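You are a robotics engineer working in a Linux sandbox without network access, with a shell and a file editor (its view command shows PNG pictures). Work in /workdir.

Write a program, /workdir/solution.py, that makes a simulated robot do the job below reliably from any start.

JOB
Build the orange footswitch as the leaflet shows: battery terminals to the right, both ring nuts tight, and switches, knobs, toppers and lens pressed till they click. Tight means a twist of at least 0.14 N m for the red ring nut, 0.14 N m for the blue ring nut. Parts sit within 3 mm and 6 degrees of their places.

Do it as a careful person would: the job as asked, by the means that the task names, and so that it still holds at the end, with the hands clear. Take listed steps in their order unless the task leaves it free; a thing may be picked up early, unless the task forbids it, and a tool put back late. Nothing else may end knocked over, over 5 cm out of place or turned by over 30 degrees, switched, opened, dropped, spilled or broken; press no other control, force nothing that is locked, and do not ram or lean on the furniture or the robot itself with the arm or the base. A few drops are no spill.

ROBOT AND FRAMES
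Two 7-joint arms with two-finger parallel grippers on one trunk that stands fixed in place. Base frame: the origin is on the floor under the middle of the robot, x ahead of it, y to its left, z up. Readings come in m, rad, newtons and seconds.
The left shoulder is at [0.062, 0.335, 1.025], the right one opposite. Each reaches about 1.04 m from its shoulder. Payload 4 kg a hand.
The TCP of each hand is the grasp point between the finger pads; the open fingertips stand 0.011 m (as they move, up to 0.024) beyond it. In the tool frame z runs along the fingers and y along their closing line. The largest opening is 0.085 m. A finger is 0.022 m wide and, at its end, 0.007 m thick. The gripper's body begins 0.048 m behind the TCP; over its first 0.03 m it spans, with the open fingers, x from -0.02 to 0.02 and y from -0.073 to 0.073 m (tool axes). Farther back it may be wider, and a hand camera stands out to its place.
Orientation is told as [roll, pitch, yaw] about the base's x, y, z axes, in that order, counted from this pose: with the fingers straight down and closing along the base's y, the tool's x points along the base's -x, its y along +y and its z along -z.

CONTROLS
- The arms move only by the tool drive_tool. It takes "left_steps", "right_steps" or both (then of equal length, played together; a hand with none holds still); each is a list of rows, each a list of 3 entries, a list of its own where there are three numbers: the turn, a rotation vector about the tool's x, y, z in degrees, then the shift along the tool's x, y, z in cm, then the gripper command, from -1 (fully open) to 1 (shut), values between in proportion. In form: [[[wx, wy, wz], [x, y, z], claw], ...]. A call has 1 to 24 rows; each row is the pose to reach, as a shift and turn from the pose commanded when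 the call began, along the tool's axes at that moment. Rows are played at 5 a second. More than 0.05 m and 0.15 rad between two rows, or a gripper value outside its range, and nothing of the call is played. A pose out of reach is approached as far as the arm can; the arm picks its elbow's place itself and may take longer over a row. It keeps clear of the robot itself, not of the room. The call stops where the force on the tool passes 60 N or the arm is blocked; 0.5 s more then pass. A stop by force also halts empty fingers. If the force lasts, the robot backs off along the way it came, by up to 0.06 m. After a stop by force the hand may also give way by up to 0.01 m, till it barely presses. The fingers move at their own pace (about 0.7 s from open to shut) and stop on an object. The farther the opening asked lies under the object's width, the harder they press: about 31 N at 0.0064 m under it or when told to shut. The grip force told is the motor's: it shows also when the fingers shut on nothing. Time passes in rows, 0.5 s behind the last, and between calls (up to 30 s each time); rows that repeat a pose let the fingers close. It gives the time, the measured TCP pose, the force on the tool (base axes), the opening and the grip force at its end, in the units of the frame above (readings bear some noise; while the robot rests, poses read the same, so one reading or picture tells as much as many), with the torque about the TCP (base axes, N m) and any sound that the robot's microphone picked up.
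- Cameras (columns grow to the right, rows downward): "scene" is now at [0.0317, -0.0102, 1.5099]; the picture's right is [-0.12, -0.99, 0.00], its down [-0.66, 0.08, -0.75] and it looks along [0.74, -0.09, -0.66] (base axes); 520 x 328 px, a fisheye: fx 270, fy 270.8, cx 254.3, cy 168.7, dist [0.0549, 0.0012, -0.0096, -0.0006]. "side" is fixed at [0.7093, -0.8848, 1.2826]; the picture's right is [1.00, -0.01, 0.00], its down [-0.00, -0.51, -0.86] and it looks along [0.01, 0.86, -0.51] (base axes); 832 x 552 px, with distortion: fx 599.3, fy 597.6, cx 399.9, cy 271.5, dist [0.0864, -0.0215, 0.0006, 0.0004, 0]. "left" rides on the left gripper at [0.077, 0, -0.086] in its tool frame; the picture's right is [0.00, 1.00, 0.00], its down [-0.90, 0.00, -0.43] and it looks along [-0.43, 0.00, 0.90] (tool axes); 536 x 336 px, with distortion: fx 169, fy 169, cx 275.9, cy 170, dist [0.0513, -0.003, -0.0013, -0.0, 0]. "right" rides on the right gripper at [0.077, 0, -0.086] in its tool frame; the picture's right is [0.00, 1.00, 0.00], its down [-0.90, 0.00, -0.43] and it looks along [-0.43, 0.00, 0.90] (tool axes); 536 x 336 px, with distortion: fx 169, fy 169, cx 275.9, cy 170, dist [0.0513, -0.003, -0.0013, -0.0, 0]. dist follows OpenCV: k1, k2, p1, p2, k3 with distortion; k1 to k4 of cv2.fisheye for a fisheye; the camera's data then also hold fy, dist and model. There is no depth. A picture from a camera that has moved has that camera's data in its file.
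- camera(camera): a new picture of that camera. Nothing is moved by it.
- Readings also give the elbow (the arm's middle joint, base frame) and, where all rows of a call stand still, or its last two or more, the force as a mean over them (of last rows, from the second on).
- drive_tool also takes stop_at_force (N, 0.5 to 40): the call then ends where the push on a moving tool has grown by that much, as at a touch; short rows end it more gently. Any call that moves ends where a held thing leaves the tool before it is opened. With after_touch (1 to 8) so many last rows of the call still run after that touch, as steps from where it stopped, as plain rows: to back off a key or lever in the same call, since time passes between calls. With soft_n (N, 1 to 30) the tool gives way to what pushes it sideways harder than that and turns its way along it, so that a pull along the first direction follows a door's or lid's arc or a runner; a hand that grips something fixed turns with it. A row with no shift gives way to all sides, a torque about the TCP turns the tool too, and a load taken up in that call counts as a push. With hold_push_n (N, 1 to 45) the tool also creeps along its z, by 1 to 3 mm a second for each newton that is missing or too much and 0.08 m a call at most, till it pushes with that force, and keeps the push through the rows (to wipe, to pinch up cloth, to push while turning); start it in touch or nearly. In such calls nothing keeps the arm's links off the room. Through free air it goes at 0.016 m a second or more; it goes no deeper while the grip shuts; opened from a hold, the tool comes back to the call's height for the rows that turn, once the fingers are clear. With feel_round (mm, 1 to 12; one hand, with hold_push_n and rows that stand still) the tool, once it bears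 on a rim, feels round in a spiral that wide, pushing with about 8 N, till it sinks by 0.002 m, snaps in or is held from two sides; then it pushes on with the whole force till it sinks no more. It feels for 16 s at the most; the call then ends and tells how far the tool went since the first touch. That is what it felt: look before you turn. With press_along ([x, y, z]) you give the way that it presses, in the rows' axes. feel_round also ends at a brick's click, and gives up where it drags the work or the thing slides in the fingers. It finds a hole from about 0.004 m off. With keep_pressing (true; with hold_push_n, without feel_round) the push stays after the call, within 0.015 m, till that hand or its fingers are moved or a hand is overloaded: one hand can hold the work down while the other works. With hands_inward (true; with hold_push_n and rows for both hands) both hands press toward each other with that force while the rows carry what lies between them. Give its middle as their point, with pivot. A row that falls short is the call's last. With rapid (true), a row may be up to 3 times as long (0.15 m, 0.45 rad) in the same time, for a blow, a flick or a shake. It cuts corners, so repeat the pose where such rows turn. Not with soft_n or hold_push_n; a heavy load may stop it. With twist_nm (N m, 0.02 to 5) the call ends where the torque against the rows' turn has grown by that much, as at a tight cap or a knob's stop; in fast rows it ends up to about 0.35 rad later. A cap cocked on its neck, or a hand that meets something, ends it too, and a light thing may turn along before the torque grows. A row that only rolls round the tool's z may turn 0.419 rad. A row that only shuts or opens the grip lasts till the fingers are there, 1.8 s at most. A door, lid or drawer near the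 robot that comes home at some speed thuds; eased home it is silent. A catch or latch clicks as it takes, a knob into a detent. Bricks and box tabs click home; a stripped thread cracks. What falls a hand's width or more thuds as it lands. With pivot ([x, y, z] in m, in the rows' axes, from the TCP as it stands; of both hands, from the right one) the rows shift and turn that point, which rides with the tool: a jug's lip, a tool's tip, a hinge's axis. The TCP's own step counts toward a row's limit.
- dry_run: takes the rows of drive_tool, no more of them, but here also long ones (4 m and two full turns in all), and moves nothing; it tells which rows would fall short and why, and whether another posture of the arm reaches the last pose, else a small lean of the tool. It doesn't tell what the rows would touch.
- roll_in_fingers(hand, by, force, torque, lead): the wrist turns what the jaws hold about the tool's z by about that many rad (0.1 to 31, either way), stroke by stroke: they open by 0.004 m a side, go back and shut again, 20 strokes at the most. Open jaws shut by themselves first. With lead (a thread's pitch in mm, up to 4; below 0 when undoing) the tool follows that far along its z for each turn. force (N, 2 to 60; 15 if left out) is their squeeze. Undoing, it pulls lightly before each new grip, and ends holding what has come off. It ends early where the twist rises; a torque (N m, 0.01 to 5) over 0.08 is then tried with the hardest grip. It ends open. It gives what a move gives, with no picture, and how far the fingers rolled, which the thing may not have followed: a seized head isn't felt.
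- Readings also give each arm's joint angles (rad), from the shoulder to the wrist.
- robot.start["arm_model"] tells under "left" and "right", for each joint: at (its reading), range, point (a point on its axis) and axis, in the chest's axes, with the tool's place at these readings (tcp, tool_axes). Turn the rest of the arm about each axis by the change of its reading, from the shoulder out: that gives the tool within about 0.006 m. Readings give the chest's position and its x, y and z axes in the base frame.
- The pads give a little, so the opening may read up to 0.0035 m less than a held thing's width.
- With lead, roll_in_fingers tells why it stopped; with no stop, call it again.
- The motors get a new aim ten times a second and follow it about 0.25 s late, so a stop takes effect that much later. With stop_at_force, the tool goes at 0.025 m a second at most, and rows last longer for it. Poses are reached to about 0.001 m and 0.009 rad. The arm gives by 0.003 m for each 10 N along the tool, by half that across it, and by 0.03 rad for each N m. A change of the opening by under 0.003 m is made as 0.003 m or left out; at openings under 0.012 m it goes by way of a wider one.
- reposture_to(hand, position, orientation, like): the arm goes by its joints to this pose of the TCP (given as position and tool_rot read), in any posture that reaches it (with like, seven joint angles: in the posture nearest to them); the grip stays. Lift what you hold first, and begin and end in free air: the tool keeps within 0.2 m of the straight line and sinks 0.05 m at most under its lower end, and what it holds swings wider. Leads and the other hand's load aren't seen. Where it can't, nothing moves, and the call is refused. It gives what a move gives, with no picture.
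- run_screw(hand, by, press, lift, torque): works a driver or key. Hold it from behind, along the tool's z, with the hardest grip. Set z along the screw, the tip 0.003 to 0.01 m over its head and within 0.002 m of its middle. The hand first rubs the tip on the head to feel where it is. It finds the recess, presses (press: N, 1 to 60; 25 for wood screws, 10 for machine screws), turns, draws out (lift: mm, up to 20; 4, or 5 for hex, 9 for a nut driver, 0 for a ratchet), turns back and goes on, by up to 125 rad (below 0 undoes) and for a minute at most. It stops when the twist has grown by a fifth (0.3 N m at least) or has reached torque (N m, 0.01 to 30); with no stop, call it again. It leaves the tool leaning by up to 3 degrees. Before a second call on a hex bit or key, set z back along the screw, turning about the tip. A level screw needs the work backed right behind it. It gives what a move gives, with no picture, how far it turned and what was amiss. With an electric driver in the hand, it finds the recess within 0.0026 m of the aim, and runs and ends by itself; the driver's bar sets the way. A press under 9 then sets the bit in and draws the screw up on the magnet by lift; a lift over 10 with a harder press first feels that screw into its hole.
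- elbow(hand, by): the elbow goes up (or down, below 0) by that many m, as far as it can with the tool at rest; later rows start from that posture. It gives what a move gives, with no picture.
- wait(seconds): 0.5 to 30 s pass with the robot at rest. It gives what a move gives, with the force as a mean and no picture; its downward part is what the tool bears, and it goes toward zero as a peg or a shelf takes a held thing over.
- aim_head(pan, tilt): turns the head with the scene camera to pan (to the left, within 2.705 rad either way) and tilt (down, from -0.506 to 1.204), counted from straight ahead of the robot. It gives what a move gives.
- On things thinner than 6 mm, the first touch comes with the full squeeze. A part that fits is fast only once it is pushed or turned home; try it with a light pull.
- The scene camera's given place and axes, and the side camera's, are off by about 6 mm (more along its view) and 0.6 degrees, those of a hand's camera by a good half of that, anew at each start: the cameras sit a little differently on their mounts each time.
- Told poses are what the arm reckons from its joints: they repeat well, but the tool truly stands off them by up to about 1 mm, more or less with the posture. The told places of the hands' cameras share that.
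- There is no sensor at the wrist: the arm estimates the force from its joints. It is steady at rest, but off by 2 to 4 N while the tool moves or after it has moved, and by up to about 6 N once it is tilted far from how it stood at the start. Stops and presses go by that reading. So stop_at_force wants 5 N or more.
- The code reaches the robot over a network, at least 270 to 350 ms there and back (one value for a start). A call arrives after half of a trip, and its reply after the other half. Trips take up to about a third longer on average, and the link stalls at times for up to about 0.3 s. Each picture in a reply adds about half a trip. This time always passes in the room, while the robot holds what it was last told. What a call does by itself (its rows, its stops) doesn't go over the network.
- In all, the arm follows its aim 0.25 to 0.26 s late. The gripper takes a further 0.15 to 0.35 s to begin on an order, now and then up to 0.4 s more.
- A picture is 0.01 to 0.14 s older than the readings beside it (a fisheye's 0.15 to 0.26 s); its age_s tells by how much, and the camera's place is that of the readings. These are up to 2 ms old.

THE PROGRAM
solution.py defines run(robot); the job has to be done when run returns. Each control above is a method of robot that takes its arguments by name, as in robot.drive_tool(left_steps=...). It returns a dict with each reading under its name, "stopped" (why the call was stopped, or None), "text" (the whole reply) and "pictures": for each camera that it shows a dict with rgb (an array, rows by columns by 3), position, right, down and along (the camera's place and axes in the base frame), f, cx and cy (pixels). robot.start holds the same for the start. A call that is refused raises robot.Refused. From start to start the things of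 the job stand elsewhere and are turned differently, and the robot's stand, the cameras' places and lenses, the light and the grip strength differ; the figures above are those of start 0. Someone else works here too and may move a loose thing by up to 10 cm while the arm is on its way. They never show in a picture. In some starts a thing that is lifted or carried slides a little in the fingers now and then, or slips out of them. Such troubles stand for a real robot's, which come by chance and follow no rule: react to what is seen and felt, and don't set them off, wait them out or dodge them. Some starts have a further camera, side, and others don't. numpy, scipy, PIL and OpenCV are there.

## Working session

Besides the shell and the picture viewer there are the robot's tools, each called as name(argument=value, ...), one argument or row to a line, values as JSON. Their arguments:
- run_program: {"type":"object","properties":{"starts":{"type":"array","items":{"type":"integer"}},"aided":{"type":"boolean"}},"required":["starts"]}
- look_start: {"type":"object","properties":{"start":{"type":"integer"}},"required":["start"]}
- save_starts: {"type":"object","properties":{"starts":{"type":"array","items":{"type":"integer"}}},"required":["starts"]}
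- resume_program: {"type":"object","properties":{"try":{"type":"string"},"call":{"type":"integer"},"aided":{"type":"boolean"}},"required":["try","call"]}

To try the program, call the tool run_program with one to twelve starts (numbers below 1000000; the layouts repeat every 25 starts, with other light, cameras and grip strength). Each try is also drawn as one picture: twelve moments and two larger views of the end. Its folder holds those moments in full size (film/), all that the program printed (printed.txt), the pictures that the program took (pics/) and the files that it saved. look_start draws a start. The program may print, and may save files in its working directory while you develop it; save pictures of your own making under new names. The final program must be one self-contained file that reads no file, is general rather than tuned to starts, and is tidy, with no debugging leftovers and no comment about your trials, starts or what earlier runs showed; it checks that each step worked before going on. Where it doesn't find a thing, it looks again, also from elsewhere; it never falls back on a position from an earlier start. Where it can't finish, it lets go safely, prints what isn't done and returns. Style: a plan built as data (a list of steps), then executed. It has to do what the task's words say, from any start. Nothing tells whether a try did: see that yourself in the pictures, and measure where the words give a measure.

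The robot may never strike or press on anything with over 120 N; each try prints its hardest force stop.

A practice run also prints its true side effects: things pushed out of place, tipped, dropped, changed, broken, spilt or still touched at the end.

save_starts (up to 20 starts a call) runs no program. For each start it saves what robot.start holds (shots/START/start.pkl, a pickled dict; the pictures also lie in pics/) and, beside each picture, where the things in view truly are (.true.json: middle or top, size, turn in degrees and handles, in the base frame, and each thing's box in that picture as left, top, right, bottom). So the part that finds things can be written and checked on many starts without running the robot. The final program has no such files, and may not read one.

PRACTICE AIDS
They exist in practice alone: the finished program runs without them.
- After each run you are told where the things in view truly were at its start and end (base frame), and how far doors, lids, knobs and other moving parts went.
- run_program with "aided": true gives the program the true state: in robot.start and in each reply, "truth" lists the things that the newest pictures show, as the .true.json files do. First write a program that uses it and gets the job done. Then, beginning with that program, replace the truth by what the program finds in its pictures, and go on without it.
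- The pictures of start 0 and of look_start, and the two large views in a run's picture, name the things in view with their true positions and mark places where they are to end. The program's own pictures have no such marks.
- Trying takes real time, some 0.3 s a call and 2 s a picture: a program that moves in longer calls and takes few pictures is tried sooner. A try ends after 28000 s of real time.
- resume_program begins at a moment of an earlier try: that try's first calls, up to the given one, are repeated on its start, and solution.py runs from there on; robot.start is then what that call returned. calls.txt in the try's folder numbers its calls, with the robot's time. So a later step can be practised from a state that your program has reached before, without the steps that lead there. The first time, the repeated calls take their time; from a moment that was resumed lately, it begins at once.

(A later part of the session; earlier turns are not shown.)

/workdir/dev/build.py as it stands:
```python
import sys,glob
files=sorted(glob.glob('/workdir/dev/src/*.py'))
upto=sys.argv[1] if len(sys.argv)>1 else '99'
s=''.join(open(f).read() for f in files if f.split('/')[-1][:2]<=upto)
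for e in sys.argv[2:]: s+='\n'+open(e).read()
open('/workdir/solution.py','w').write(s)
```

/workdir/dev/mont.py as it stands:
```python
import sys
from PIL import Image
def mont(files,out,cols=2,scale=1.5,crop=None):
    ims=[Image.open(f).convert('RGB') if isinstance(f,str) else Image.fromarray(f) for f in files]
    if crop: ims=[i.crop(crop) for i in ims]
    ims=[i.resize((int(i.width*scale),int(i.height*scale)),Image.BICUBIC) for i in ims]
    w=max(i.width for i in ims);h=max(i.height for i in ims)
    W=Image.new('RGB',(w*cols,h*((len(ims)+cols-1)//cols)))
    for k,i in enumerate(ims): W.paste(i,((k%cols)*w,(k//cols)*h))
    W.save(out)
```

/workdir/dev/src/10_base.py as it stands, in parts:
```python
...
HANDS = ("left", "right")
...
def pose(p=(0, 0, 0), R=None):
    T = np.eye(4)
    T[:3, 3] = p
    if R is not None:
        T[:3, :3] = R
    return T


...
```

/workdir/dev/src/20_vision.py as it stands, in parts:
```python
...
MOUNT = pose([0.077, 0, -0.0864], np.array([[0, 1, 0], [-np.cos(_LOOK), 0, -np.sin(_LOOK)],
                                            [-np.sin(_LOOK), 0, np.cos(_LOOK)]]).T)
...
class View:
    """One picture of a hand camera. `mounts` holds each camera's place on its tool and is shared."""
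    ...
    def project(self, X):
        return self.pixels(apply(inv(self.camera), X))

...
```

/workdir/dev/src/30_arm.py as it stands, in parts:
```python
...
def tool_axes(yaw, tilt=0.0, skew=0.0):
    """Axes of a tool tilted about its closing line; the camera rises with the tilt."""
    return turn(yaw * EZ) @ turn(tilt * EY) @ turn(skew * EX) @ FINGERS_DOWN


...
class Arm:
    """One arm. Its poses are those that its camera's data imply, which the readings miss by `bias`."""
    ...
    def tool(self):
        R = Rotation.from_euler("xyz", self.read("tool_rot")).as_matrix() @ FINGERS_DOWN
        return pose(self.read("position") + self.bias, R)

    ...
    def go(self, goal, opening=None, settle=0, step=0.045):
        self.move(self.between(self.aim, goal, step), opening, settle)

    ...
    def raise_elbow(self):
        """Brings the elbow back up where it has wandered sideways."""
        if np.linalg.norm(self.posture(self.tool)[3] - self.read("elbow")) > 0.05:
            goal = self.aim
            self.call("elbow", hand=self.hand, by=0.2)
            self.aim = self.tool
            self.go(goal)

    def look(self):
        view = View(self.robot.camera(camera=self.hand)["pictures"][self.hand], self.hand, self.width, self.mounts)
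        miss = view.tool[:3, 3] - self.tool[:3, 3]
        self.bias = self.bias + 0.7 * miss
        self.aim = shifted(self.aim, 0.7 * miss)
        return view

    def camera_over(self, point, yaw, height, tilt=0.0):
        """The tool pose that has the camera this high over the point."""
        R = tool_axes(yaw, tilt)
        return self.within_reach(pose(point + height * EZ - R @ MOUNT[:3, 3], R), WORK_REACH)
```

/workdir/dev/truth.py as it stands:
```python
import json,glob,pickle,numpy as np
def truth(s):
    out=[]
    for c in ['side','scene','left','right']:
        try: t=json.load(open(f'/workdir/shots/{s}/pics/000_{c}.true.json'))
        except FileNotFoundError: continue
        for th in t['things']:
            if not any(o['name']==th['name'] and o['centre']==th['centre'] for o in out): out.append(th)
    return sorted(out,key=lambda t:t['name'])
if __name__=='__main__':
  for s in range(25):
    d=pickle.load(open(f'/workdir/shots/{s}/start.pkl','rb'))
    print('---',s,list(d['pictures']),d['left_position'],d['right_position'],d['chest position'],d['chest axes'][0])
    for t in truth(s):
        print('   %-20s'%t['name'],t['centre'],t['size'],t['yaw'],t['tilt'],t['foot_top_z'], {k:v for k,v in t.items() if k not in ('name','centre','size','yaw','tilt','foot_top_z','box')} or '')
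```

View /workdir/dev/a.png

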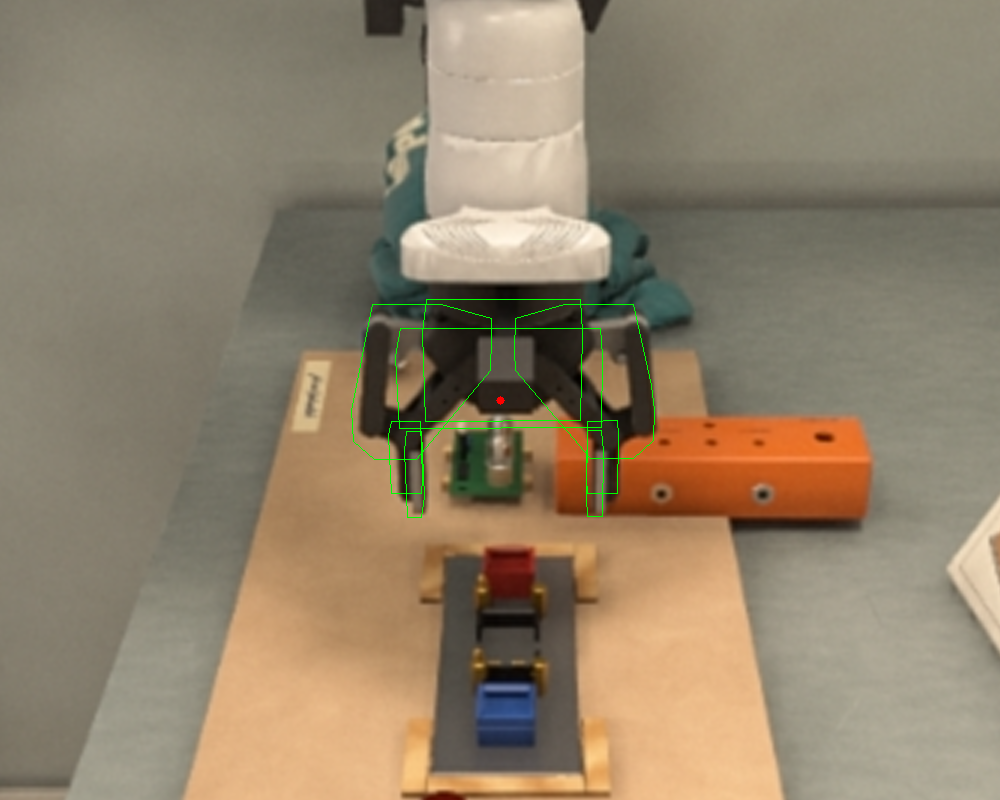

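```bash
cd /workdir/dev; cat > t_survey.py <<'E'

import pickle,time
BOARD_Z=0.757
def run(robot):
    rd=dict(robot.start);mounts={h:MOUNT.copy() for h in HANDS};log=[]
    cam=robot.camera
    class P:
        def __getattr__(s,n): return getattr(robot,n)
        def camera(s,camera):
            r=cam(camera=camera);log.append((tag[0],camera,r['pictures'][camera],{k:v for k,v in rd.items() if k not in('pictures','text','arm_model','truth')},r.get('truth')));return r
    tag=['']
    A={h:Arm(P(),rd,h,mounts) for h in HANDS}
    T={t['name']:t for t in robot.start['truth']}
    py=T['circuit card']['centre'][1]-0.21 if 'circuit card' in T else T['footswitch plate']['centre'][1]
    for h,a in A.items():
        a.go(pose([0.64,a.tool[1,3].clip(-.35,.15),0.95],a.aim[:3,:3]))
    for h,a in A.items():
        a.go(pose([0.66,a.side*0.27,0.91],tool_axes(np.pi)));a.raise_elbow()
    for h in('right','left'):
        a=A[h];yaw=np.pi-a.side*np.pi/2
        tag[0]='plate'
        a.go(a.camera_over(np.array([.696,py+a.side*.05,BOARD_Z]),2*np.pi-yaw,0.175),0.025,settle=2);a.look()
        a.go(a.camera_over(np.array([.72,py,BOARD_Z]),np.pi,0.175),0.05,settle=2);a.look()
        a.go(a.camera_over(np.array([.696,py+a.side*.03,BOARD_Z]),yaw,0.175),0.085,settle=2);a.look()
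        tag[0]='survey'
        for x,d in [(.76,.12),(.62,.21),(.76,.30),(.64,.39)]:
            a.go(a.camera_over(np.array([x,py+a.side*d,BOARD_Z]),yaw,0.205),settle=1);a.look()
        for t in robot.start['truth']:
            c=np.array(t['centre']);n=t['name']
            if (c[1]>py)!=(h=='left'): continue
            if any(k in n for k in('battery','stomp','cover')) or (any(k in n for k in('lens','topper','knob','nut')) and (t['tilt']>10 or t['foot_top_z'][0]<0.75)):
                tag[0]=n
                a.go(a.camera_over(np.array([max(c[0],.60) if h=='left' else c[0],c[1],BOARD_Z]),yaw,0.175),settle=1);a.look()
        a.go(pose([0.68,py+a.side*.38,0.89],tool_axes(np.pi)))
    pickle.dump(log,open('log.pkl','wb'))
E
python3 build.py 30 t_survey.py
```

```text
(no output)
```

run_program(
  starts=[3,5,11,14,19,20,22,24],
  aided=true,
)

```text
start 3: the program ran to its end; ended at 84 s after 46 calls; force stops 0; side effects: none; picture: runs/008_start3/film.png
truly, at the start (base frame, m): green battery middle [0.759, 0.411, 0.762], turned -64.0 degrees; nylon washer middle [0.786, -0.19, 0.766], turned -90.0 degrees; nylon washer middle [0.786, -0.27, 0.766], turned -90.0 degrees; circuit card middle [0.681, 0.21, 0.781], turned -90.0 degrees; orange cover middle [0.797, 0.144, 0.776], turned -101.0 degrees; red stomp switch middle [0.691, 0.363, 0.767], turned 166.0 degrees; red ring nut middle [0.741, -0.208, 0.761], turned -143.0 degrees; red switch topper middle [0.607, -0.193, 0.763], turned -86.0 degrees; blue stomp switch middle [0.588, 0.327, 0.767], turned 32.0 degrees; blue ring nut middle [0.721, -0.27, 0.761], turned -90.0 degrees; blue switch topper middle [0.62, -0.262, 0.763], turned 128.0 degrees; fluted knob middle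 [0.779, -0.34, 0.766], turned 148.0 degrees; fluted knob middle [0.723, -0.361, 0.766], turned 30.0 degrees; fluted knob middle [0.686, -0.36, 0.766], turned -90.0 degrees; yellow lens middle [0.646, -0.337, 0.763], turned 25.0 degrees; footswitch plate middle [0.696, 0.0, 0.772], turned -90.0 degrees
truly, at the end (base frame, m): green battery middle [0.759, 0.411, 0.762], turned -64.0 degrees; nylon washer middle [0.786, -0.19, 0.766], turned -90.0 degrees; nylon washer middle [0.786, -0.27, 0.766], turned -90.0 degrees; circuit card middle [0.681, 0.21, 0.781], turned -90.0 degrees; orange cover middle [0.797, 0.144, 0.776], turned -101.0 degrees; red stomp switch middle [0.691, 0.363, 0.767], turned 166.0 degrees; red ring nut middle [0.741, -0.208, 0.761], turned -143.0 degrees; red switch topper middle [0.607, -0.193, 0.763], turned -86.0 degrees; blue stomp switch middle [0.588, 0.327, 0.767], turned 32.0 degrees; blue ring nut middle [0.721, -0.27, 0.761], turned -90.0 degrees; blue switch topper middle [0.62, -0.262, 0.763], turned 128.0 degrees; fluted knob middle [0.779, -0.34, 0.766], turned 148.0 degrees; fluted knob middle [0.723, -0.361, 0.766], turned 30.0 degrees; fluted knob middle [0.686, -0.36, 0.766], turned -90.0 degrees; yellow lens middle [0.646, -0.337, 0.763], turned 25.0 degrees; teal t-shirt middle [0.693, 0.543, 0.786], its own corners (two of the hem, then the upper outer ends) [[0.693, 0.447, 0.748], [0.664, 0.552, 0.746], [0.815, 0.464, 0.758], [0.624, 0.471, 0.746]], the middle of its top edge [0.716, 0.653, 0.749], 12% lying open

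start 5: the program ran to its end; ended at 84 s after 46 calls; force stops 0; side effects: none; picture: runs/008_start5/film.png
truly, at the start (base frame, m): green battery middle [0.786, 0.255, 0.765], turned -90.0 degrees; nylon washer middle [0.786, -0.29, 0.766], turned -90.0 degrees; nylon washer middle [0.786, -0.37, 0.766], turned -90.0 degrees; circuit card middle [0.681, 0.11, 0.781], turned -90.0 degrees; orange cover middle [0.608, 0.106, 0.776], turned -93.0 degrees; red stomp switch middle [0.689, 0.3, 0.767], turned 90.0 degrees; red ring nut middle [0.703, -0.268, 0.761], turned 169.0 degrees; red switch topper middle [0.55, -0.24, 0.763], turned -31.0 degrees; blue stomp switch middle [0.617, 0.245, 0.767], turned 45.0 degrees; blue ring nut middle [0.712, -0.319, 0.761], turned 158.0 degrees; blue switch topper middle [0.581, -0.337, 0.763], turned 173.0 degrees; fluted knob middle [0.802, -0.422, 0.766], turned 119.0 degrees; fluted knob middle [0.741, -0.46, 0.766], turned -90.0 degrees; fluted knob middle [0.722, -0.412, 0.766], turned 19.0 degrees; yellow lens middle [0.644, -0.43, 0.763], turned 44.0 degrees; footswitch plate middle [0.696, -0.1, 0.772], turned -90.0 degrees
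truly, at the end (base frame, m): green battery middle [0.786, 0.255, 0.765], turned -90.0 degrees; nylon washer middle [0.786, -0.29, 0.766], turned -90.0 degrees; nylon washer middle [0.786, -0.37, 0.766], turned -90.0 degrees; circuit card middle [0.681, 0.11, 0.781], turned -90.0 degrees; orange cover middle [0.608, 0.106, 0.776], turned -93.0 degrees; red stomp switch middle [0.689, 0.3, 0.767], turned 90.0 degrees; red ring nut middle [0.703, -0.268, 0.761], turned 169.0 degrees; red switch topper middle [0.55, -0.24, 0.763], turned -31.0 degrees; blue stomp switch middle [0.617, 0.245, 0.767], turned 45.0 degrees; blue ring nut middle [0.712, -0.319, 0.761], turned 158.0 degrees; blue switch topper middle [0.581, -0.337, 0.763], turned 173.0 degrees; fluted knob middle [0.802, -0.422, 0.766], turned 119.0 degrees; fluted knob middle [0.741, -0.46, 0.766], turned -90.0 degrees; fluted knob middle [0.722, -0.412, 0.766], turned 19.0 degrees; yellow lens middle [0.644, -0.43, 0.763], turned 44.0 degrees; teal t-shirt middle [0.684, 0.444, 0.787], its own corners (two of the hem, then the upper outer ends) [[0.692, 0.348, 0.748], [0.664, 0.452, 0.747], [0.814, 0.363, 0.757], [0.624, 0.372, 0.746]], the middle of its top edge [0.716, 0.552, 0.75], 12% lying open

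start 11: the program ran to its end; ended at 85 s after 46 calls; force stops 0; side effects: none; picture: runs/008_start11/film.png
truly, at the start (base frame, m): green battery middle [0.786, 0.355, 0.765], turned -90.0 degrees; nylon washer middle [0.786, -0.19, 0.766], turned -90.0 degrees; nylon washer middle [0.786, -0.27, 0.766], turned -90.0 degrees; circuit card middle [0.681, 0.21, 0.781], turned -90.0 degrees; orange cover middle [0.888, -0.019, 0.771], turned -66.0 degrees; red stomp switch middle [0.721, 0.36, 0.782], turned -90.0 degrees; red ring nut middle [0.699, -0.229, 0.761], turned 23.0 degrees; red switch topper middle [0.51, -0.221, 0.751], turned 20.0 degrees; blue stomp switch middle [0.593, 0.227, 0.767], turned -118.0 degrees; blue ring nut middle [0.703, -0.283, 0.761], turned 142.0 degrees; blue switch topper middle [0.579, -0.291, 0.763], turned 173.0 degrees; fluted knob middle [0.773, -0.31, 0.766], turned -170.0 degrees; fluted knob middle [0.713, -0.361, 0.766], turned -67.0 degrees; fluted knob middle [0.644, -0.328, 0.766], turned -109.0 degrees; yellow lens middle [0.6, -0.368, 0.763], turned 107.0 degrees; footswitch plate middle [0.696, 0.0, 0.772], turned -90.0 degrees
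truly, at the end (base frame, m): green battery middle [0.786, 0.355, 0.765], turned -90.0 degrees; nylon washer middle [0.786, -0.19, 0.766], turned -90.0 degrees; nylon washer middle [0.786, -0.27, 0.766], turned -90.0 degrees; circuit card middle [0.681, 0.21, 0.781], turned -90.0 degrees; orange cover middle [0.888, -0.019, 0.771], turned -66.0 degrees; red stomp switch middle [0.721, 0.36, 0.782], turned -90.0 degrees; red ring nut middle [0.699, -0.229, 0.761], turned 23.0 degrees; red switch topper middle [0.51, -0.221, 0.751], turned 20.0 degrees; blue stomp switch middle [0.593, 0.227, 0.767], turned -118.0 degrees; blue ring nut middle [0.703, -0.283, 0.761], turned 142.0 degrees; blue switch topper middle [0.579, -0.291, 0.763], turned 173.0 degrees; fluted knob middle [0.773, -0.31, 0.766], turned -170.0 degrees; fluted knob middle [0.713, -0.361, 0.766], turned -67.0 degrees; fluted knob middle [0.644, -0.328, 0.766], turned -109.0 degrees; yellow lens middle [0.6, -0.368, 0.763], turned 107.0 degrees; teal t-shirt middle [0.683, 0.542, 0.789], its own corners (two of the hem, then the upper outer ends) [[0.692, 0.448, 0.748], [0.664, 0.552, 0.747], [0.812, 0.461, 0.757], [0.624, 0.473, 0.746]], the middle of its top edge [0.716, 0.652, 0.75], 12% lying open

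start 14: the program ran to its end; ended at 86 s after 48 calls; force stops 0; side effects: none; picture: runs/008_start14/film.png
truly, at the start (base frame, m): green battery middle [0.786, 0.255, 0.765], turned -90.0 degrees; nylon washer middle [0.786, -0.29, 0.766], turned -90.0 degrees; nylon washer middle [0.786, -0.37, 0.766], turned -90.0 degrees; circuit card middle [0.681, 0.11, 0.781], turned -90.0 degrees; orange cover middle [0.839, -0.008, 0.774], turned -85.0 degrees; red stomp switch middle [0.747, 0.318, 0.76], turned 90.0 degrees; red ring nut middle [0.698, -0.251, 0.761], turned -7.0 degrees; red switch topper middle [0.626, -0.334, 0.763], turned -170.0 degrees; blue stomp switch middle [0.616, 0.272, 0.767], turned -134.0 degrees; blue ring nut middle [0.733, -0.366, 0.761], turned 110.0 degrees; blue switch topper middle [0.605, -0.39, 0.763], turned 49.0 degrees; fluted knob middle [0.84, -0.509, 0.754], turned -88.0 degrees; fluted knob middle [0.703, -0.419, 0.766], turned 41.0 degrees; fluted knob middle [0.682, -0.475, 0.766], turned 87.0 degrees; yellow lens middle [0.661, -0.422, 0.763], turned 98.0 degrees; folded teal t-shirt middle [0.707, -0.683, 0.774], turned -89.0 degrees
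truly, at the end (base frame, m): green battery middle [0.786, 0.255, 0.765], turned -90.0 degrees; nylon washer middle [0.786, -0.29, 0.766], turned -90.0 degrees; nylon washer middle [0.786, -0.37, 0.766], turned -90.0 degrees; circuit card middle [0.681, 0.11, 0.781], turned -90.0 degrees; orange cover middle [0.839, -0.008, 0.774], turned -85.0 degrees; red stomp switch middle [0.747, 0.318, 0.76], turned 90.0 degrees; red ring nut middle [0.698, -0.251, 0.761], turned -7.0 degrees; red switch topper middle [0.626, -0.334, 0.763], turned -170.0 degrees; blue stomp switch middle [0.616, 0.272, 0.767], turned -134.0 degrees; blue ring nut middle [0.733, -0.366, 0.761], turned 110.0 degrees; blue switch topper middle [0.605, -0.39, 0.763], turned 49.0 degrees; fluted knob middle [0.84, -0.509, 0.754], turned -88.0 degrees; fluted knob middle [0.703, -0.419, 0.766], turned 41.0 degrees; fluted knob middle [0.682, -0.475, 0.766], turned 87.0 degrees; yellow lens middle [0.661, -0.422, 0.763], turned 98.0 degrees; teal t-shirt middle [0.67, 0.437, 0.784], its own corners (two of the hem, then the upper outer ends) [[0.692, 0.344, 0.749], [0.664, 0.452, 0.747], [0.815, 0.363, 0.757], [0.624, 0.373, 0.746]], the middle of its top edge [0.716, 0.552, 0.75], 14% lying open

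start 19: the program ran to its end; ended at 78 s after 44 calls; force stops 0; side effects: none; picture: runs/008_start19/film.png
truly, at the start (base frame, m): green battery middle [0.769, 0.346, 0.765], turned 114.0 degrees; nylon washer middle [0.786, -0.24, 0.766], turned -90.0 degrees; nylon washer middle [0.786, -0.32, 0.766], turned -90.0 degrees; circuit card middle [0.681, 0.16, 0.781], turned -90.0 degrees; orange cover middle [0.86, 0.147, 0.764], turned -90.0 degrees; red stomp switch middle [0.64, 0.348, 0.767], turned 107.0 degrees; red ring nut middle [0.7, -0.235, 0.761], turned -173.0 degrees; red switch topper middle [0.612, -0.259, 0.763], turned -165.0 degrees; blue stomp switch middle [0.583, 0.331, 0.767], turned -22.0 degrees; blue ring nut middle [0.716, -0.296, 0.761], turned 122.0 degrees; blue switch topper middle [0.549, -0.291, 0.763], turned -62.0 degrees; fluted knob middle [0.796, -0.372, 0.766], turned 8.0 degrees; fluted knob middle [0.725, -0.359, 0.766], turned -138.0 degrees; fluted knob middle [0.686, -0.41, 0.766], turned -90.0 degrees; yellow lens middle [0.587, -0.355, 0.763], turned -40.0 degrees; footswitch plate middle [0.696, -0.05, 0.772], turned -90.0 degrees
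truly, at the end (base frame, m): green battery middle [0.769, 0.346, 0.765], turned 114.0 degrees; nylon washer middle [0.786, -0.24, 0.766], turned -90.0 degrees; nylon washer middle [0.786, -0.32, 0.766], turned -90.0 degrees; circuit card middle [0.681, 0.16, 0.781], turned -90.0 degrees; orange cover middle [0.86, 0.147, 0.764], turned -90.0 degrees; red stomp switch middle [0.64, 0.348, 0.767], turned 107.0 degrees; red ring nut middle [0.7, -0.235, 0.761], turned -173.0 degrees; red switch topper middle [0.612, -0.259, 0.763], turned -165.0 degrees; blue stomp switch middle [0.583, 0.331, 0.767], turned -22.0 degrees; blue ring nut middle [0.716, -0.296, 0.761], turned 122.0 degrees; blue switch topper middle [0.549, -0.291, 0.763], turned -62.0 degrees; fluted knob middle [0.796, -0.372, 0.766], turned 8.0 degrees; fluted knob middle [0.725, -0.359, 0.766], turned -138.0 degrees; fluted knob middle [0.686, -0.41, 0.766], turned -90.0 degrees; yellow lens middle [0.587, -0.355, 0.763], turned -40.0 degrees; teal t-shirt middle [0.69, 0.492, 0.786], its own corners (two of the hem, then the upper outer ends) [[0.693, 0.397, 0.749], [0.664, 0.502, 0.746], [0.815, 0.414, 0.758], [0.624, 0.42, 0.746]], the middle of its top edge [0.716, 0.603, 0.749], 12% lying open

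start 20: the program ran to its end; ended at 87 s after 50 calls; force stops 0; side effects: none; picture: runs/008_start20/film.png
truly, at the start (base frame, m): green battery middle [0.845, 0.303, 0.758], turned 89.0 degrees; nylon washer middle [0.786, -0.24, 0.766], turned -90.0 degrees; nylon washer middle [0.786, -0.32, 0.766], turned -90.0 degrees; circuit card middle [0.681, 0.16, 0.781], turned -90.0 degrees; orange cover middle [0.837, 0.012, 0.775], turned 116.0 degrees; red stomp switch middle [0.793, 0.361, 0.759], turned 147.0 degrees; red ring nut middle [0.721, -0.24, 0.761], turned -90.0 degrees; red switch topper middle [0.507, -0.246, 0.751], turned -28.0 degrees; blue stomp switch middle [0.641, 0.348, 0.767], turned 108.0 degrees; blue ring nut middle [0.73, -0.291, 0.761], turned -139.0 degrees; blue switch topper middle [0.691, -0.373, 0.763], turned 92.0 degrees; fluted knob middle [0.79, -0.396, 0.766], turned 148.0 degrees; fluted knob middle [0.707, -0.421, 0.766], turned 72.0 degrees; fluted knob middle [0.62, -0.389, 0.766], turned -54.0 degrees; yellow lens middle [0.531, -0.34, 0.751], turned -102.0 degrees; footswitch plate middle [0.696, -0.05, 0.772], turned -90.0 degrees
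truly, at the end (base frame, m): green battery middle [0.845, 0.303, 0.758], turned 89.0 degrees; nylon washer middle [0.786, -0.24, 0.766], turned -90.0 degrees; nylon washer middle [0.786, -0.32, 0.766], turned -90.0 degrees; circuit card middle [0.681, 0.16, 0.781], turned -90.0 degrees; orange cover middle [0.837, 0.012, 0.775], turned 116.0 degrees; red stomp switch middle [0.793, 0.361, 0.759], turned 147.0 degrees; red ring nut middle [0.721, -0.24, 0.761], turned -90.0 degrees; red switch topper middle [0.507, -0.246, 0.751], turned -28.0 degrees; blue stomp switch middle [0.641, 0.348, 0.767], turned 108.0 degrees; blue ring nut middle [0.73, -0.291, 0.761], turned -139.0 degrees; blue switch topper middle [0.691, -0.373, 0.763], turned 92.0 degrees; fluted knob middle [0.79, -0.396, 0.766], turned 148.0 degrees; fluted knob middle [0.707, -0.421, 0.766], turned 72.0 degrees; fluted knob middle [0.62, -0.389, 0.766], turned -54.0 degrees; yellow lens middle [0.531, -0.34, 0.751], turned -102.0 degrees; teal t-shirt middle [0.671, 0.488, 0.784], its own corners (two of the hem, then the upper outer ends) [[0.692, 0.395, 0.747], [0.664, 0.502, 0.747], [0.814, 0.413, 0.757], [0.624, 0.422, 0.746]], the middle of its top edge [0.716, 0.602, 0.75], 14% lying open

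start 22: the program ran to its end; ended at 84 s after 50 calls; force stops 0; side effects: none; picture: runs/008_start22/film.png
truly, at the start (base frame, m): green battery middle [0.815, 0.301, 0.765], turned -11.0 degrees; nylon washer middle [0.786, -0.24, 0.766], turned -90.0 degrees; nylon washer middle [0.786, -0.32, 0.766], turned -90.0 degrees; circuit card middle [0.681, 0.16, 0.781], turned -90.0 degrees; orange cover middle [0.847, 0.173, 0.772], turned 92.0 degrees; red stomp switch middle [0.739, 0.338, 0.767], turned 31.0 degrees; red ring nut middle [0.677, -0.193, 0.761], turned 31.0 degrees; red switch topper middle [0.563, -0.276, 0.763], turned -171.0 degrees; blue stomp switch middle [0.6, 0.36, 0.761], turned 161.0 degrees; blue ring nut middle [0.604, -0.318, 0.761], turned 127.0 degrees; blue switch topper middle [0.505, -0.348, 0.751], turned -3.0 degrees; fluted knob middle [0.778, -0.36, 0.766], turned 33.0 degrees; fluted knob middle [0.726, -0.36, 0.766], turned -80.0 degrees; fluted knob middle [0.66, -0.368, 0.766], turned 43.0 degrees; yellow lens middle [0.516, -0.377, 0.752], turned -170.0 degrees; footswitch plate middle [0.696, -0.05, 0.772], turned -90.0 degrees
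truly, at the end (base frame, m): green battery middle [0.815, 0.301, 0.765], turned -11.0 degrees; nylon washer middle [0.786, -0.24, 0.766], turned -90.0 degrees; nylon washer middle [0.786, -0.32, 0.766], turned -90.0 degrees; circuit card middle [0.681, 0.16, 0.781], turned -90.0 degrees; orange cover middle [0.847, 0.173, 0.772], turned 92.0 degrees; red stomp switch middle [0.739, 0.338, 0.767], turned 31.0 degrees; red ring nut middle [0.677, -0.193, 0.761], turned 31.0 degrees; red switch topper middle [0.563, -0.276, 0.763], turned -171.0 degrees; blue stomp switch middle [0.6, 0.36, 0.761], turned 161.0 degrees; blue ring nut middle [0.604, -0.318, 0.761], turned 127.0 degrees; blue switch topper middle [0.505, -0.348, 0.751], turned -3.0 degrees; fluted knob middle [0.778, -0.36, 0.766], turned 33.0 degrees; fluted knob middle [0.726, -0.36, 0.766], turned -80.0 degrees; fluted knob middle [0.66, -0.368, 0.766], turned 43.0 degrees; yellow lens middle [0.516, -0.377, 0.752], turned -170.0 degrees; teal t-shirt middle [0.667, 0.492, 0.784], its own corners (two of the hem, then the upper outer ends) [[0.681, 0.388, 0.747], [0.665, 0.501, 0.747], [0.814, 0.414, 0.756], [0.616, 0.423, 0.746]], the middle of its top edge [0.716, 0.602, 0.75], 14% lying open

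start 24: the program ran to its end; ended at 88 s after 46 calls; force stops 0; side effects: none; picture: runs/008_start24/film.png
truly, at the start (base frame, m): green battery middle [0.742, 0.363, 0.761], turned 37.0 degrees; nylon washer middle [0.786, -0.24, 0.766], turned -90.0 degrees; nylon washer middle [0.786, -0.32, 0.766], turned -90.0 degrees; circuit card middle [0.681, 0.16, 0.781], turned -90.0 degrees; orange cover middle [0.881, 0.006, 0.764], turned 105.0 degrees; red stomp switch middle [0.671, 0.334, 0.767], turned -128.0 degrees; red ring nut middle [0.7, -0.231, 0.761], turned 51.0 degrees; red switch topper middle [0.566, -0.258, 0.763], turned -180.0 degrees; blue stomp switch middle [0.56, 0.287, 0.767], turned -145.0 degrees; blue ring nut middle [0.721, -0.32, 0.761], turned -90.0 degrees; blue switch topper middle [0.625, -0.345, 0.763], turned -12.0 degrees; fluted knob middle [0.808, -0.373, 0.766], turned 158.0 degrees; fluted knob middle [0.722, -0.366, 0.766], turned 115.0 degrees; fluted knob middle [0.686, -0.41, 0.766], turned -90.0 degrees; yellow lens middle [0.608, -0.383, 0.763], turned -91.0 degrees; footswitch plate middle [0.696, -0.05, 0.772], turned -90.0 degrees
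truly, at the end (base frame, m): green battery middle [0.742, 0.363, 0.761], turned 37.0 degrees; nylon washer middle [0.786, -0.24, 0.766], turned -90.0 degrees; nylon washer middle [0.786, -0.32, 0.766], turned -90.0 degrees; circuit card middle [0.681, 0.16, 0.781], turned -90.0 degrees; orange cover middle [0.881, 0.006, 0.764], turned 105.0 degrees; red stomp switch middle [0.671, 0.334, 0.767], turned -128.0 degrees; red ring nut middle [0.7, -0.231, 0.761], turned 51.0 degrees; red switch topper middle [0.566, -0.258, 0.763], turned -180.0 degrees; blue stomp switch middle [0.56, 0.287, 0.767], turned -145.0 degrees; blue ring nut middle [0.721, -0.32, 0.761], turned -90.0 degrees; blue switch topper middle [0.625, -0.345, 0.763], turned -12.0 degrees; fluted knob middle [0.808, -0.373, 0.766], turned 158.0 degrees; fluted knob middle [0.722, -0.366, 0.766], turned 115.0 degrees; fluted knob middle [0.686, -0.41, 0.766], turned -90.0 degrees; yellow lens middle [0.608, -0.383, 0.763], turned -91.0 degrees; teal t-shirt middle [0.691, 0.493, 0.787], its own corners (two of the hem, then the upper outer ends) [[0.692, 0.397, 0.748], [0.664, 0.503, 0.747], [0.815, 0.413, 0.758], [0.624, 0.421, 0.746]], the middle of its top edge [0.716, 0.603, 0.75], 12% lying open
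```

```bash
cd /workdir/dev; cat > ds.py <<'E'
from vt import *
from truth import truth
STARTS=[0,3,5,11,14,19,20,22,24]
def load(s):
    d='007_start0' if s==0 else f'008_start{s}'
    log=pickle.load(open(f'/workdir/runs/{d}/log.pkl','rb'))
    m={h:MOUNT.copy() for h in HANDS}
    V=[]
    for l in log:
        if l[1]=='side': continue
        v=View(l[2],l[1],l[3][l[1]+'_width'],m);v.tag=l[0];V.append(v)
    return V,m,truth(s)
E
cat > look1.py <<'E'
from ds import *
from mont import mont
tiles=[]
for s in STARTS[1:]:
    V,m,T=load(s)
    for v in V:
        if v.tag in('plate','survey','orange cover'): continue
        ts=[t for t in T if t['name']==v.tag]
        t=min(ts,key=lambda t:np.linalg.norm(np.array(t['centre'][:2])-v.camera[:2,3]))
        uv=v.project(np.array(t['centre'])).round().astype(int)
        im=cv2.copyMakeBorder((np.clip(v.rgb,0,1)*255).astype(np.uint8),50,50,50,50,0)[uv[1]+5:uv[1]+95,uv[0]+5:uv[0]+95]
        im=cv2.resize(im,None,fx=2.2,fy=2.2,interpolation=cv2.INTER_CUBIC);cv2.putText(im,f"{s} t{t['tilt']}",(2,12),0,.45,(0,0,0),1)
        tiles.append(im)
mont(tiles,'m0.png',6,1)
E
python3 look1.py
```

```text
(no output)
```

View /workdir/dev/m0.png

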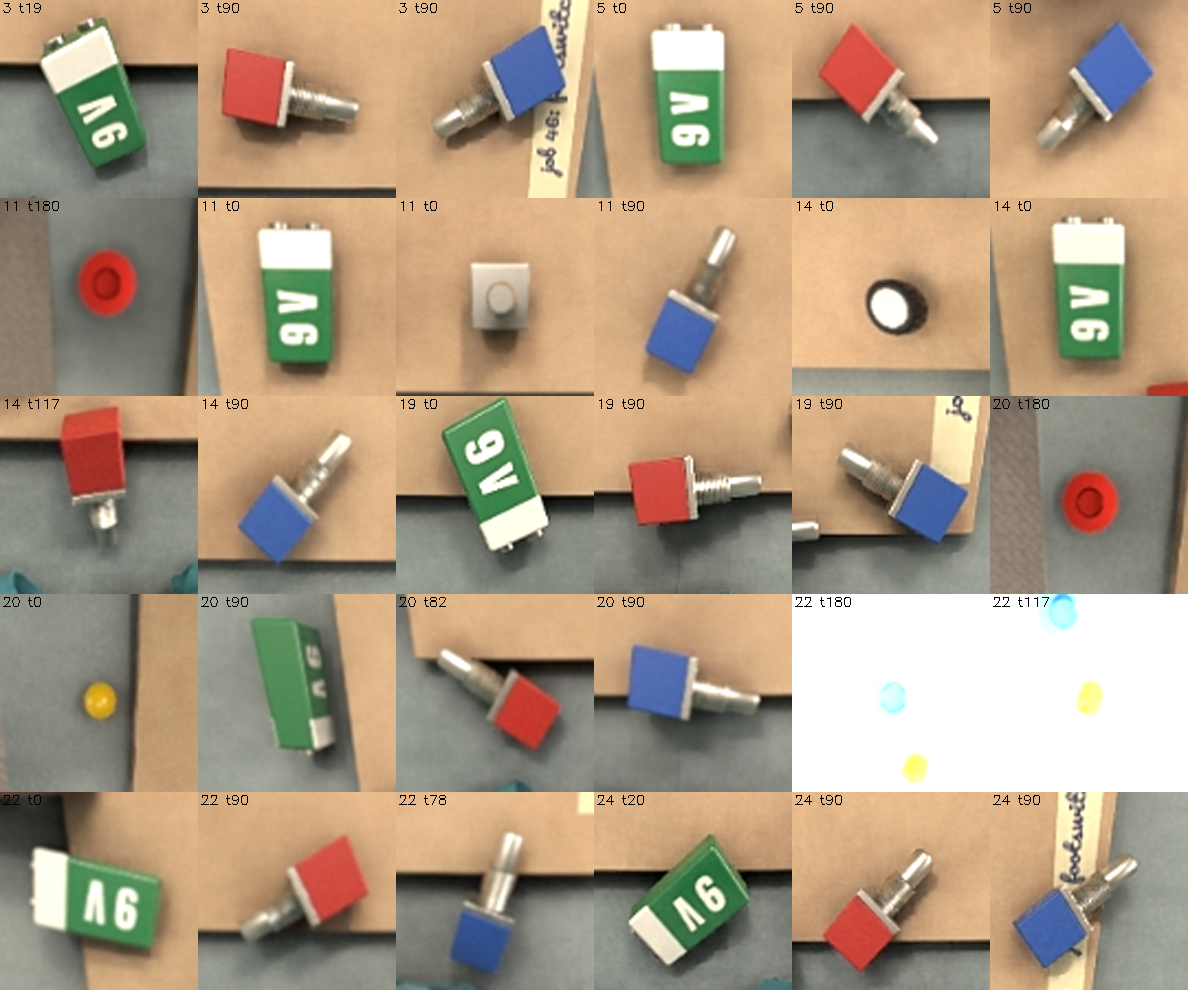

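```bash
cd /workdir/dev; cat > look2.py <<'E'
from ds import *
from mont import mont
log=pickle.load(open(f'/workdir/runs/008_start22/log.pkl','rb'))
ims=[l[2]['rgb'] for l in log if l[1]=='right']
mont(ims,'m0.png',3,0.75)
for l in log[:9]: print(l[0],np.median(l[2]['rgb'][60:120,230:320].reshape(-1,3),0))
E
python3 look2.py
```

```text
plate [255. 255. 255.]
plate [255. 255. 255.]
plate [255. 255. 255.]
survey [255. 255. 255.]
survey [255. 255. 255.]
survey [255. 255. 255.]
survey [255. 255. 255.]
blue switch topper [255. 255. 255.]
yellow lens [255. 255. 255.]
```

View /workdir/dev/m0.png

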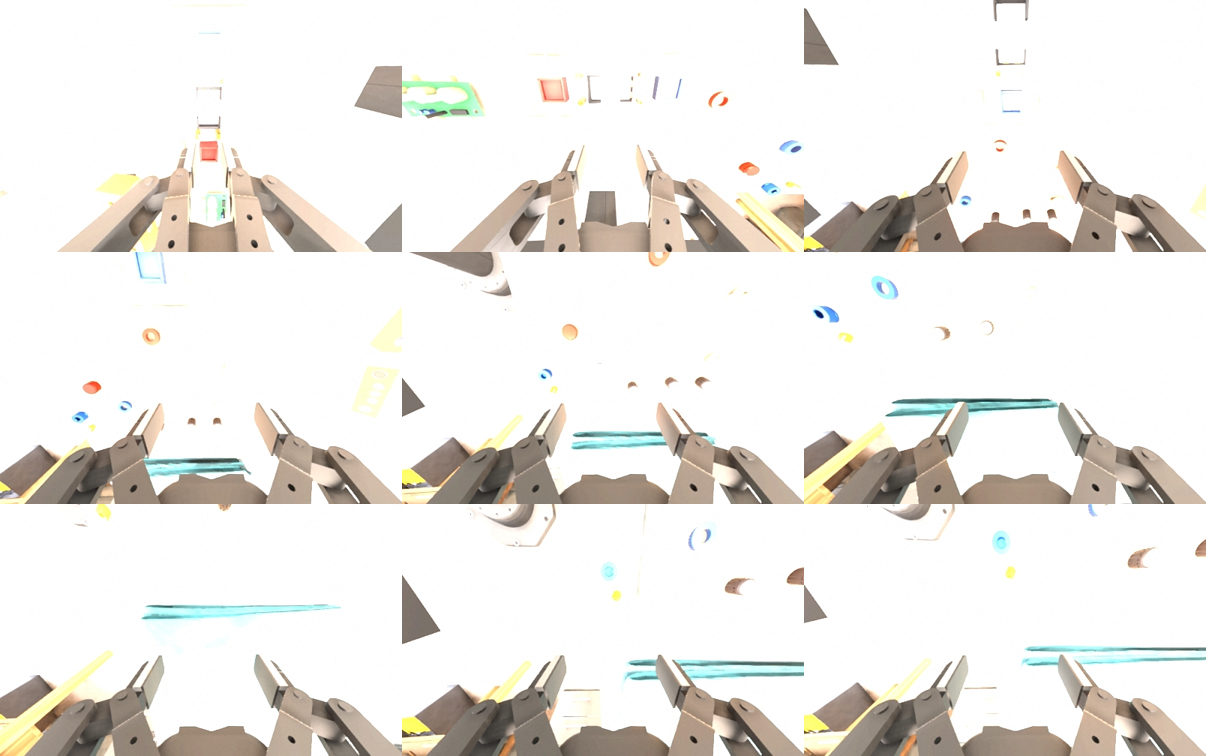

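```bash
cd /workdir/dev; cat > look3.py <<'E'
from ds import *
from mont import mont
ims=[]
for s in range(25):
    d=pickle.load(open(f'/workdir/shots/{s}/start.pkl','rb'))
    o=[]
    for h in HANDS:
        r=d['pictures'][h]['rgb'];ims.append(r)
        o.append((h,int(r.mean()),int(np.median(r)),int(np.percentile(r,95)),np.median(r[312:330,250:300].reshape(-1,3),0).astype(int).tolist(),np.round(d[h+'_position'],2).tolist()))
    print(s,*o)
mont(ims,'m0.png',8,0.28)
for s in STARTS:
    dd='007_start0' if s==0 else f'008_start{s}'
    log=pickle.load(open(f'/workdir/runs/{dd}/log.pkl','rb'))
    print(s,[(l[1][0],int(np.median(l[2]['rgb'][312:330,250:300]))) for l in log if l[1]!='side'])
E
python3 look3.py
```

```text
0 ('left', 129, 132, 233, [50, 47, 41], [0.45, 0.09, 1.05]) ('right', 132, 140, 225, [51, 48, 44], [0.46, -0.29, 1.1])
1 ('left', 114, 116, 193, [48, 48, 49], [0.53, 0.12, 1.02]) ('right', 159, 157, 253, [98, 97, 99], [0.48, -0.25, 1.05])
2 ('left', 127, 139, 201, [57, 55, 56], [0.54, 0.06, 1.07]) ('right', 149, 160, 225, [80, 80, 83], [0.47, -0.27, 1.05])
3 ('left', 107, 111, 189, [36, 36, 34], [0.52, 0.14, 1.02]) ('right', 108, 113, 183, [41, 40, 40], [0.47, -0.28, 1.03])
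4 ('left', 110, 117, 173, [71, 67, 61], [0.45, 0.07, 1.07]) ('right', 97, 105, 160, [44, 42, 38], [0.5, -0.31, 1.04])
5 ('left', 99, 109, 157, [59, 57, 54], [0.37, 0.05, 1.06]) ('right', 100, 109, 153, [52, 51, 50], [0.48, -0.36, 1.02])
6 ('left', 99, 103, 162, [48, 48, 48], [0.43, 0.15, 1.07]) ('right', 115, 118, 184, [74, 69, 66], [0.49, -0.23, 1.06])
7 ('left', 103, 111, 177, [35, 36, 36], [0.44, 0.12, 1.04]) ('right', 110, 115, 193, [43, 42, 40], [0.46, -0.29, 1.03])
8 ('left', 97, 106, 145, [48, 48, 47], [0.43, 0.17, 1.07]) ('right', 91, 98, 143, [55, 54, 51], [0.5, -0.22, 1.03])
9 ('left', 108, 115, 185, [35, 35, 34], [0.51, 0.19, 1.04]) ('right', 110, 116, 192, [41, 40, 38], [0.46, -0.29, 1.07])
10 ('left', 106, 112, 171, [52, 49, 45], [0.46, 0.07, 1.06]) ('right', 101, 109, 162, [54, 52, 49], [0.51, -0.4, 1.03])
11 ('left', 104, 109, 183, [28, 27, 26], [0.44, 0.14, 1.1]) ('right', 101, 106, 175, [26, 24, 24], [0.49, -0.24, 1.01])
12 ('left', 115, 118, 195, [50, 47, 45], [0.44, 0.13, 1.04]) ('right', 121, 117, 199, [88, 82, 78], [0.36, -0.69, 1.03])
13 ('left', 101, 108, 162, [47, 50, 53], [0.51, 0.18, 1.01]) ('right', 95, 96, 153, [56, 59, 63], [0.45, -0.3, 1.06])
14 ('left', 132, 149, 199, [60, 62, 66], [0.44, 0.13, 1.06]) ('right', 104, 108, 165, [64, 65, 68], [0.34, -0.71, 1.01])
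15 ('left', 112, 120, 189, [36, 36, 36], [0.53, 0.13, 1.0]) ('right', 118, 122, 191, [39, 41, 42], [0.46, -0.28, 1.03])
16 ('left', 111, 119, 175, [53, 53, 51], [0.45, 0.11, 1.09]) ('right', 111, 119, 173, [62, 60, 59], [0.44, -0.31, 1.04])
17 ('left', 117, 124, 201, [43, 41, 39], [0.44, 0.13, 1.05]) ('right', 114, 118, 195, [45, 45, 45], [0.47, -0.27, 1.07])
18 ('left', 120, 128, 185, [49, 49, 51], [0.51, 0.19, 1.05]) ('right', 105, 114, 165, [48, 48, 51], [0.48, -0.25, 1.07])
19 ('left', 125, 139, 204, [48, 48, 47], [0.45, 0.1, 1.09]) ('right', 102, 108, 169, [41, 39, 38], [0.49, -0.24, 1.04])
20 ('left', 108, 117, 185, [46, 45, 41], [0.45, 0.11, 1.08]) ('right', 99, 103, 176, [96, 88, 77], [0.45, -0.3, 1.05])
21 ('left', 101, 111, 167, [34, 34, 33], [0.43, 0.17, 1.08]) ('right', 105, 109, 181, [39, 37, 35], [0.46, -0.3, 1.1])
22 ('left', 132, 140, 223, [54, 51, 52], [0.43, 0.15, 1.05]) ('right', 248, 255, 255, [255, 255, 255], [0.28, -0.6, 1.08])
23 ('left', 118, 123, 214, [41, 43, 43], [0.43, 0.16, 1.05]) ('right', 108, 107, 186, [38, 37, 36], [0.43, -0.16, 1.1])
24 ('left', 110, 122, 183, [38, 37, 36], [0.44, 0.14, 1.1]) ('right', 120, 128, 202, [43, 42, 41], [0.47, -0.27, 1.01])
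0 [('r', 36), ('r', 33), ('r', 33), ('r', 31), ('r', 27), ('r', 25), ('r', 36), ('r', 37), ('l', 46), ('l', 46), ('l', 46), ('l', 38), ('l', 43), ('l', 40), ('l', 40), ('l', 30)]
3 [('r', 24), ('r', 29), ('r', 26), ('r', 26), ('r', 25), ('r', 31), ('r', 23), ('l', 18), ('l', 27), ('l', 25), ('l', 29), ('l', 32), ('l', 30), ('l', 30), ('l', 34), ('l', 29), ('l', 30), ('l', 32)]
5 [('r', 18), ('r', 25), ('r', 23), ('r', 23), ('r', 25), ('r', 26), ('r', 26), ('l', 16), ('l', 27), ('l', 24), ('l', 30), ('l', 30), ('l', 30), ('l', 29), ('l', 30), ('l', 27), ('l', 27), ('l', 26)]
11 [('r', 22), ('r', 28), ('r', 21), ('r', 21), ('r', 25), ('r', 29), ('r', 24), ('r', 21), ('r', 22), ('l', 17), ('l', 31), ('l', 30), ('l', 30), ('l', 38), ('l', 34), ('l', 33), ('l', 33), ('l', 33), ('l', 29)]
14 [('r', 28), ('r', 34), ('r', 29), ('r', 32), ('r', 31), ('r', 36), ('r', 33), ('r', 30), ('l', 27), ('l', 43), ('l', 33), ('l', 39), ('l', 33), ('l', 35), ('l', 41), ('l', 40), ('l', 38), ('l', 36), ('l', 43)]
19 [('r', 23), ('r', 28), ('r', 22), ('r', 26), ('r', 26), ('r', 25), ('r', 22), ('l', 23), ('l', 33), ('l', 33), ('l', 32), ('l', 34), ('l', 39), ('l', 36), ('l', 39), ('l', 40), ('l', 38), ('l', 33)]
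20 [('r', 63), ('r', 27), ('r', 26), ('r', 61), ('r', 71), ('r', 53), ('r', 72), ('r', 49), ('r', 64), ('l', 20), ('l', 30), ('l', 30), ('l', 29), ('l', 28), ('l', 30), ('l', 31), ('l', 34), ('l', 31), ('l', 26), ('l', 32)]
22 [('r', 154), ('r', 178), ('r', 126), ('r', 145), ('r', 140), ('r', 146), ('r', 142), ('r', 124), ('r', 144), ('l', 27), ('l', 35), ('l', 37), ('l', 39), ('l', 38), ('l', 40), ('l', 45), ('l', 43), ('l', 41), ('l', 42), ('l', 41)]
24 [('r', 25), ('r', 29), ('r', 21), ('r', 26), ('r', 24), ('r', 28), ('r', 22), ('l', 20), ('l', 30), ('l', 29), ('l', 29), ('l', 29), ('l', 33), ('l', 32), ('l', 31), ('l', 28), ('l', 31), ('l', 31)]
```

View /workdir/dev/m0.png

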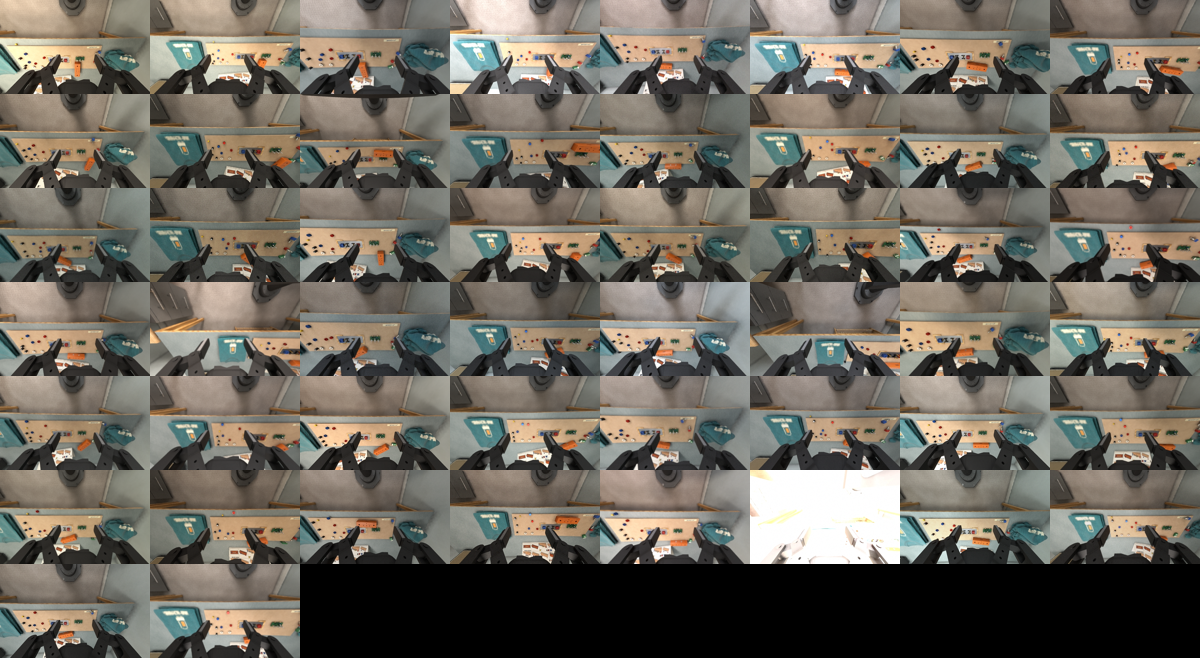

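save_starts(
  starts=[1022,2022,3022,4022,5022,1012,2012,1014,2014,1020,2020,1001,1003,1005,1007,1009,1016,1018,1021,1023],
)

```text
shots/1022: start.pkl, pics/000_scene.true.json, pics/000_right.true.json, pics/000_left.true.json, pics/000_side.true.json
shots/2022: start.pkl, pics/000_scene.true.json, pics/000_right.true.json, pics/000_left.true.json, pics/000_side.true.json
shots/3022: start.pkl, pics/000_scene.true.json, pics/000_right.true.json, pics/000_left.true.json, pics/000_side.true.json
shots/4022: start.pkl, pics/000_scene.true.json, pics/000_right.true.json, pics/000_left.true.json, pics/000_side.true.json
shots/5022: start.pkl, pics/000_scene.true.json, pics/000_right.true.json, pics/000_left.true.json, pics/000_side.true.json
shots/1012: start.pkl, pics/000_scene.true.json, pics/000_right.true.json, pics/000_left.true.json, pics/000_side.true.json
shots/2012: start.pkl, pics/000_scene.true.json, pics/000_right.true.json, pics/000_left.true.json, pics/000_side.true.json
shots/1014: start.pkl, pics/000_scene.true.json, pics/000_right.true.json, pics/000_left.true.json, pics/000_side.true.json
shots/2014: start.pkl, pics/000_scene.true.json, pics/000_right.true.json, pics/000_left.true.json, pics/000_side.true.json
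shots/1020: start.pkl, pics/000_scene.true.json, pics/000_right.true.json, pics/000_left.true.json, pics/000_side.true.json
shots/2020: start.pkl, pics/000_scene.true.json, pics/000_right.true.json, pics/000_left.true.json, pics/000_side.true.json
shots/1001: start.pkl, pics/000_scene.true.json, pics/000_right.true.json, pics/000_left.true.json, pics/000_side.true.json
shots/1003: start.pkl, pics/000_scene.true.json, pics/000_right.true.json, pics/000_left.true.json, pics/000_side.true.json
shots/1005: start.pkl, pics/000_scene.true.json, pics/000_right.true.json, pics/000_left.true.json, pics/000_side.true.json
shots/1007: start.pkl, pics/000_scene.true.json, pics/000_right.true.json, pics/000_left.true.json, pics/000_side.true.json
shots/1009: start.pkl, pics/000_scene.true.json, pics/000_right.true.json, pics/000_left.true.json, pics/000_side.true.json
shots/1016: start.pkl, pics/000_scene.true.json, pics/000_right.true.json, pics/000_left.true.json, pics/000_side.true.json
shots/1018: start.pkl, pics/000_scene.true.json, pics/000_right.true.json, pics/000_left.true.json, pics/000_side.true.json
shots/1021: start.pkl, pics/000_scene.true.json, pics/000_right.true.json, pics/000_left.true.json, pics/000_side.true.json
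shots/1023: start.pkl, pics/000_scene.true.json, pics/000_right.true.json, pics/000_left.true.json, pics/000_side.true.json
```

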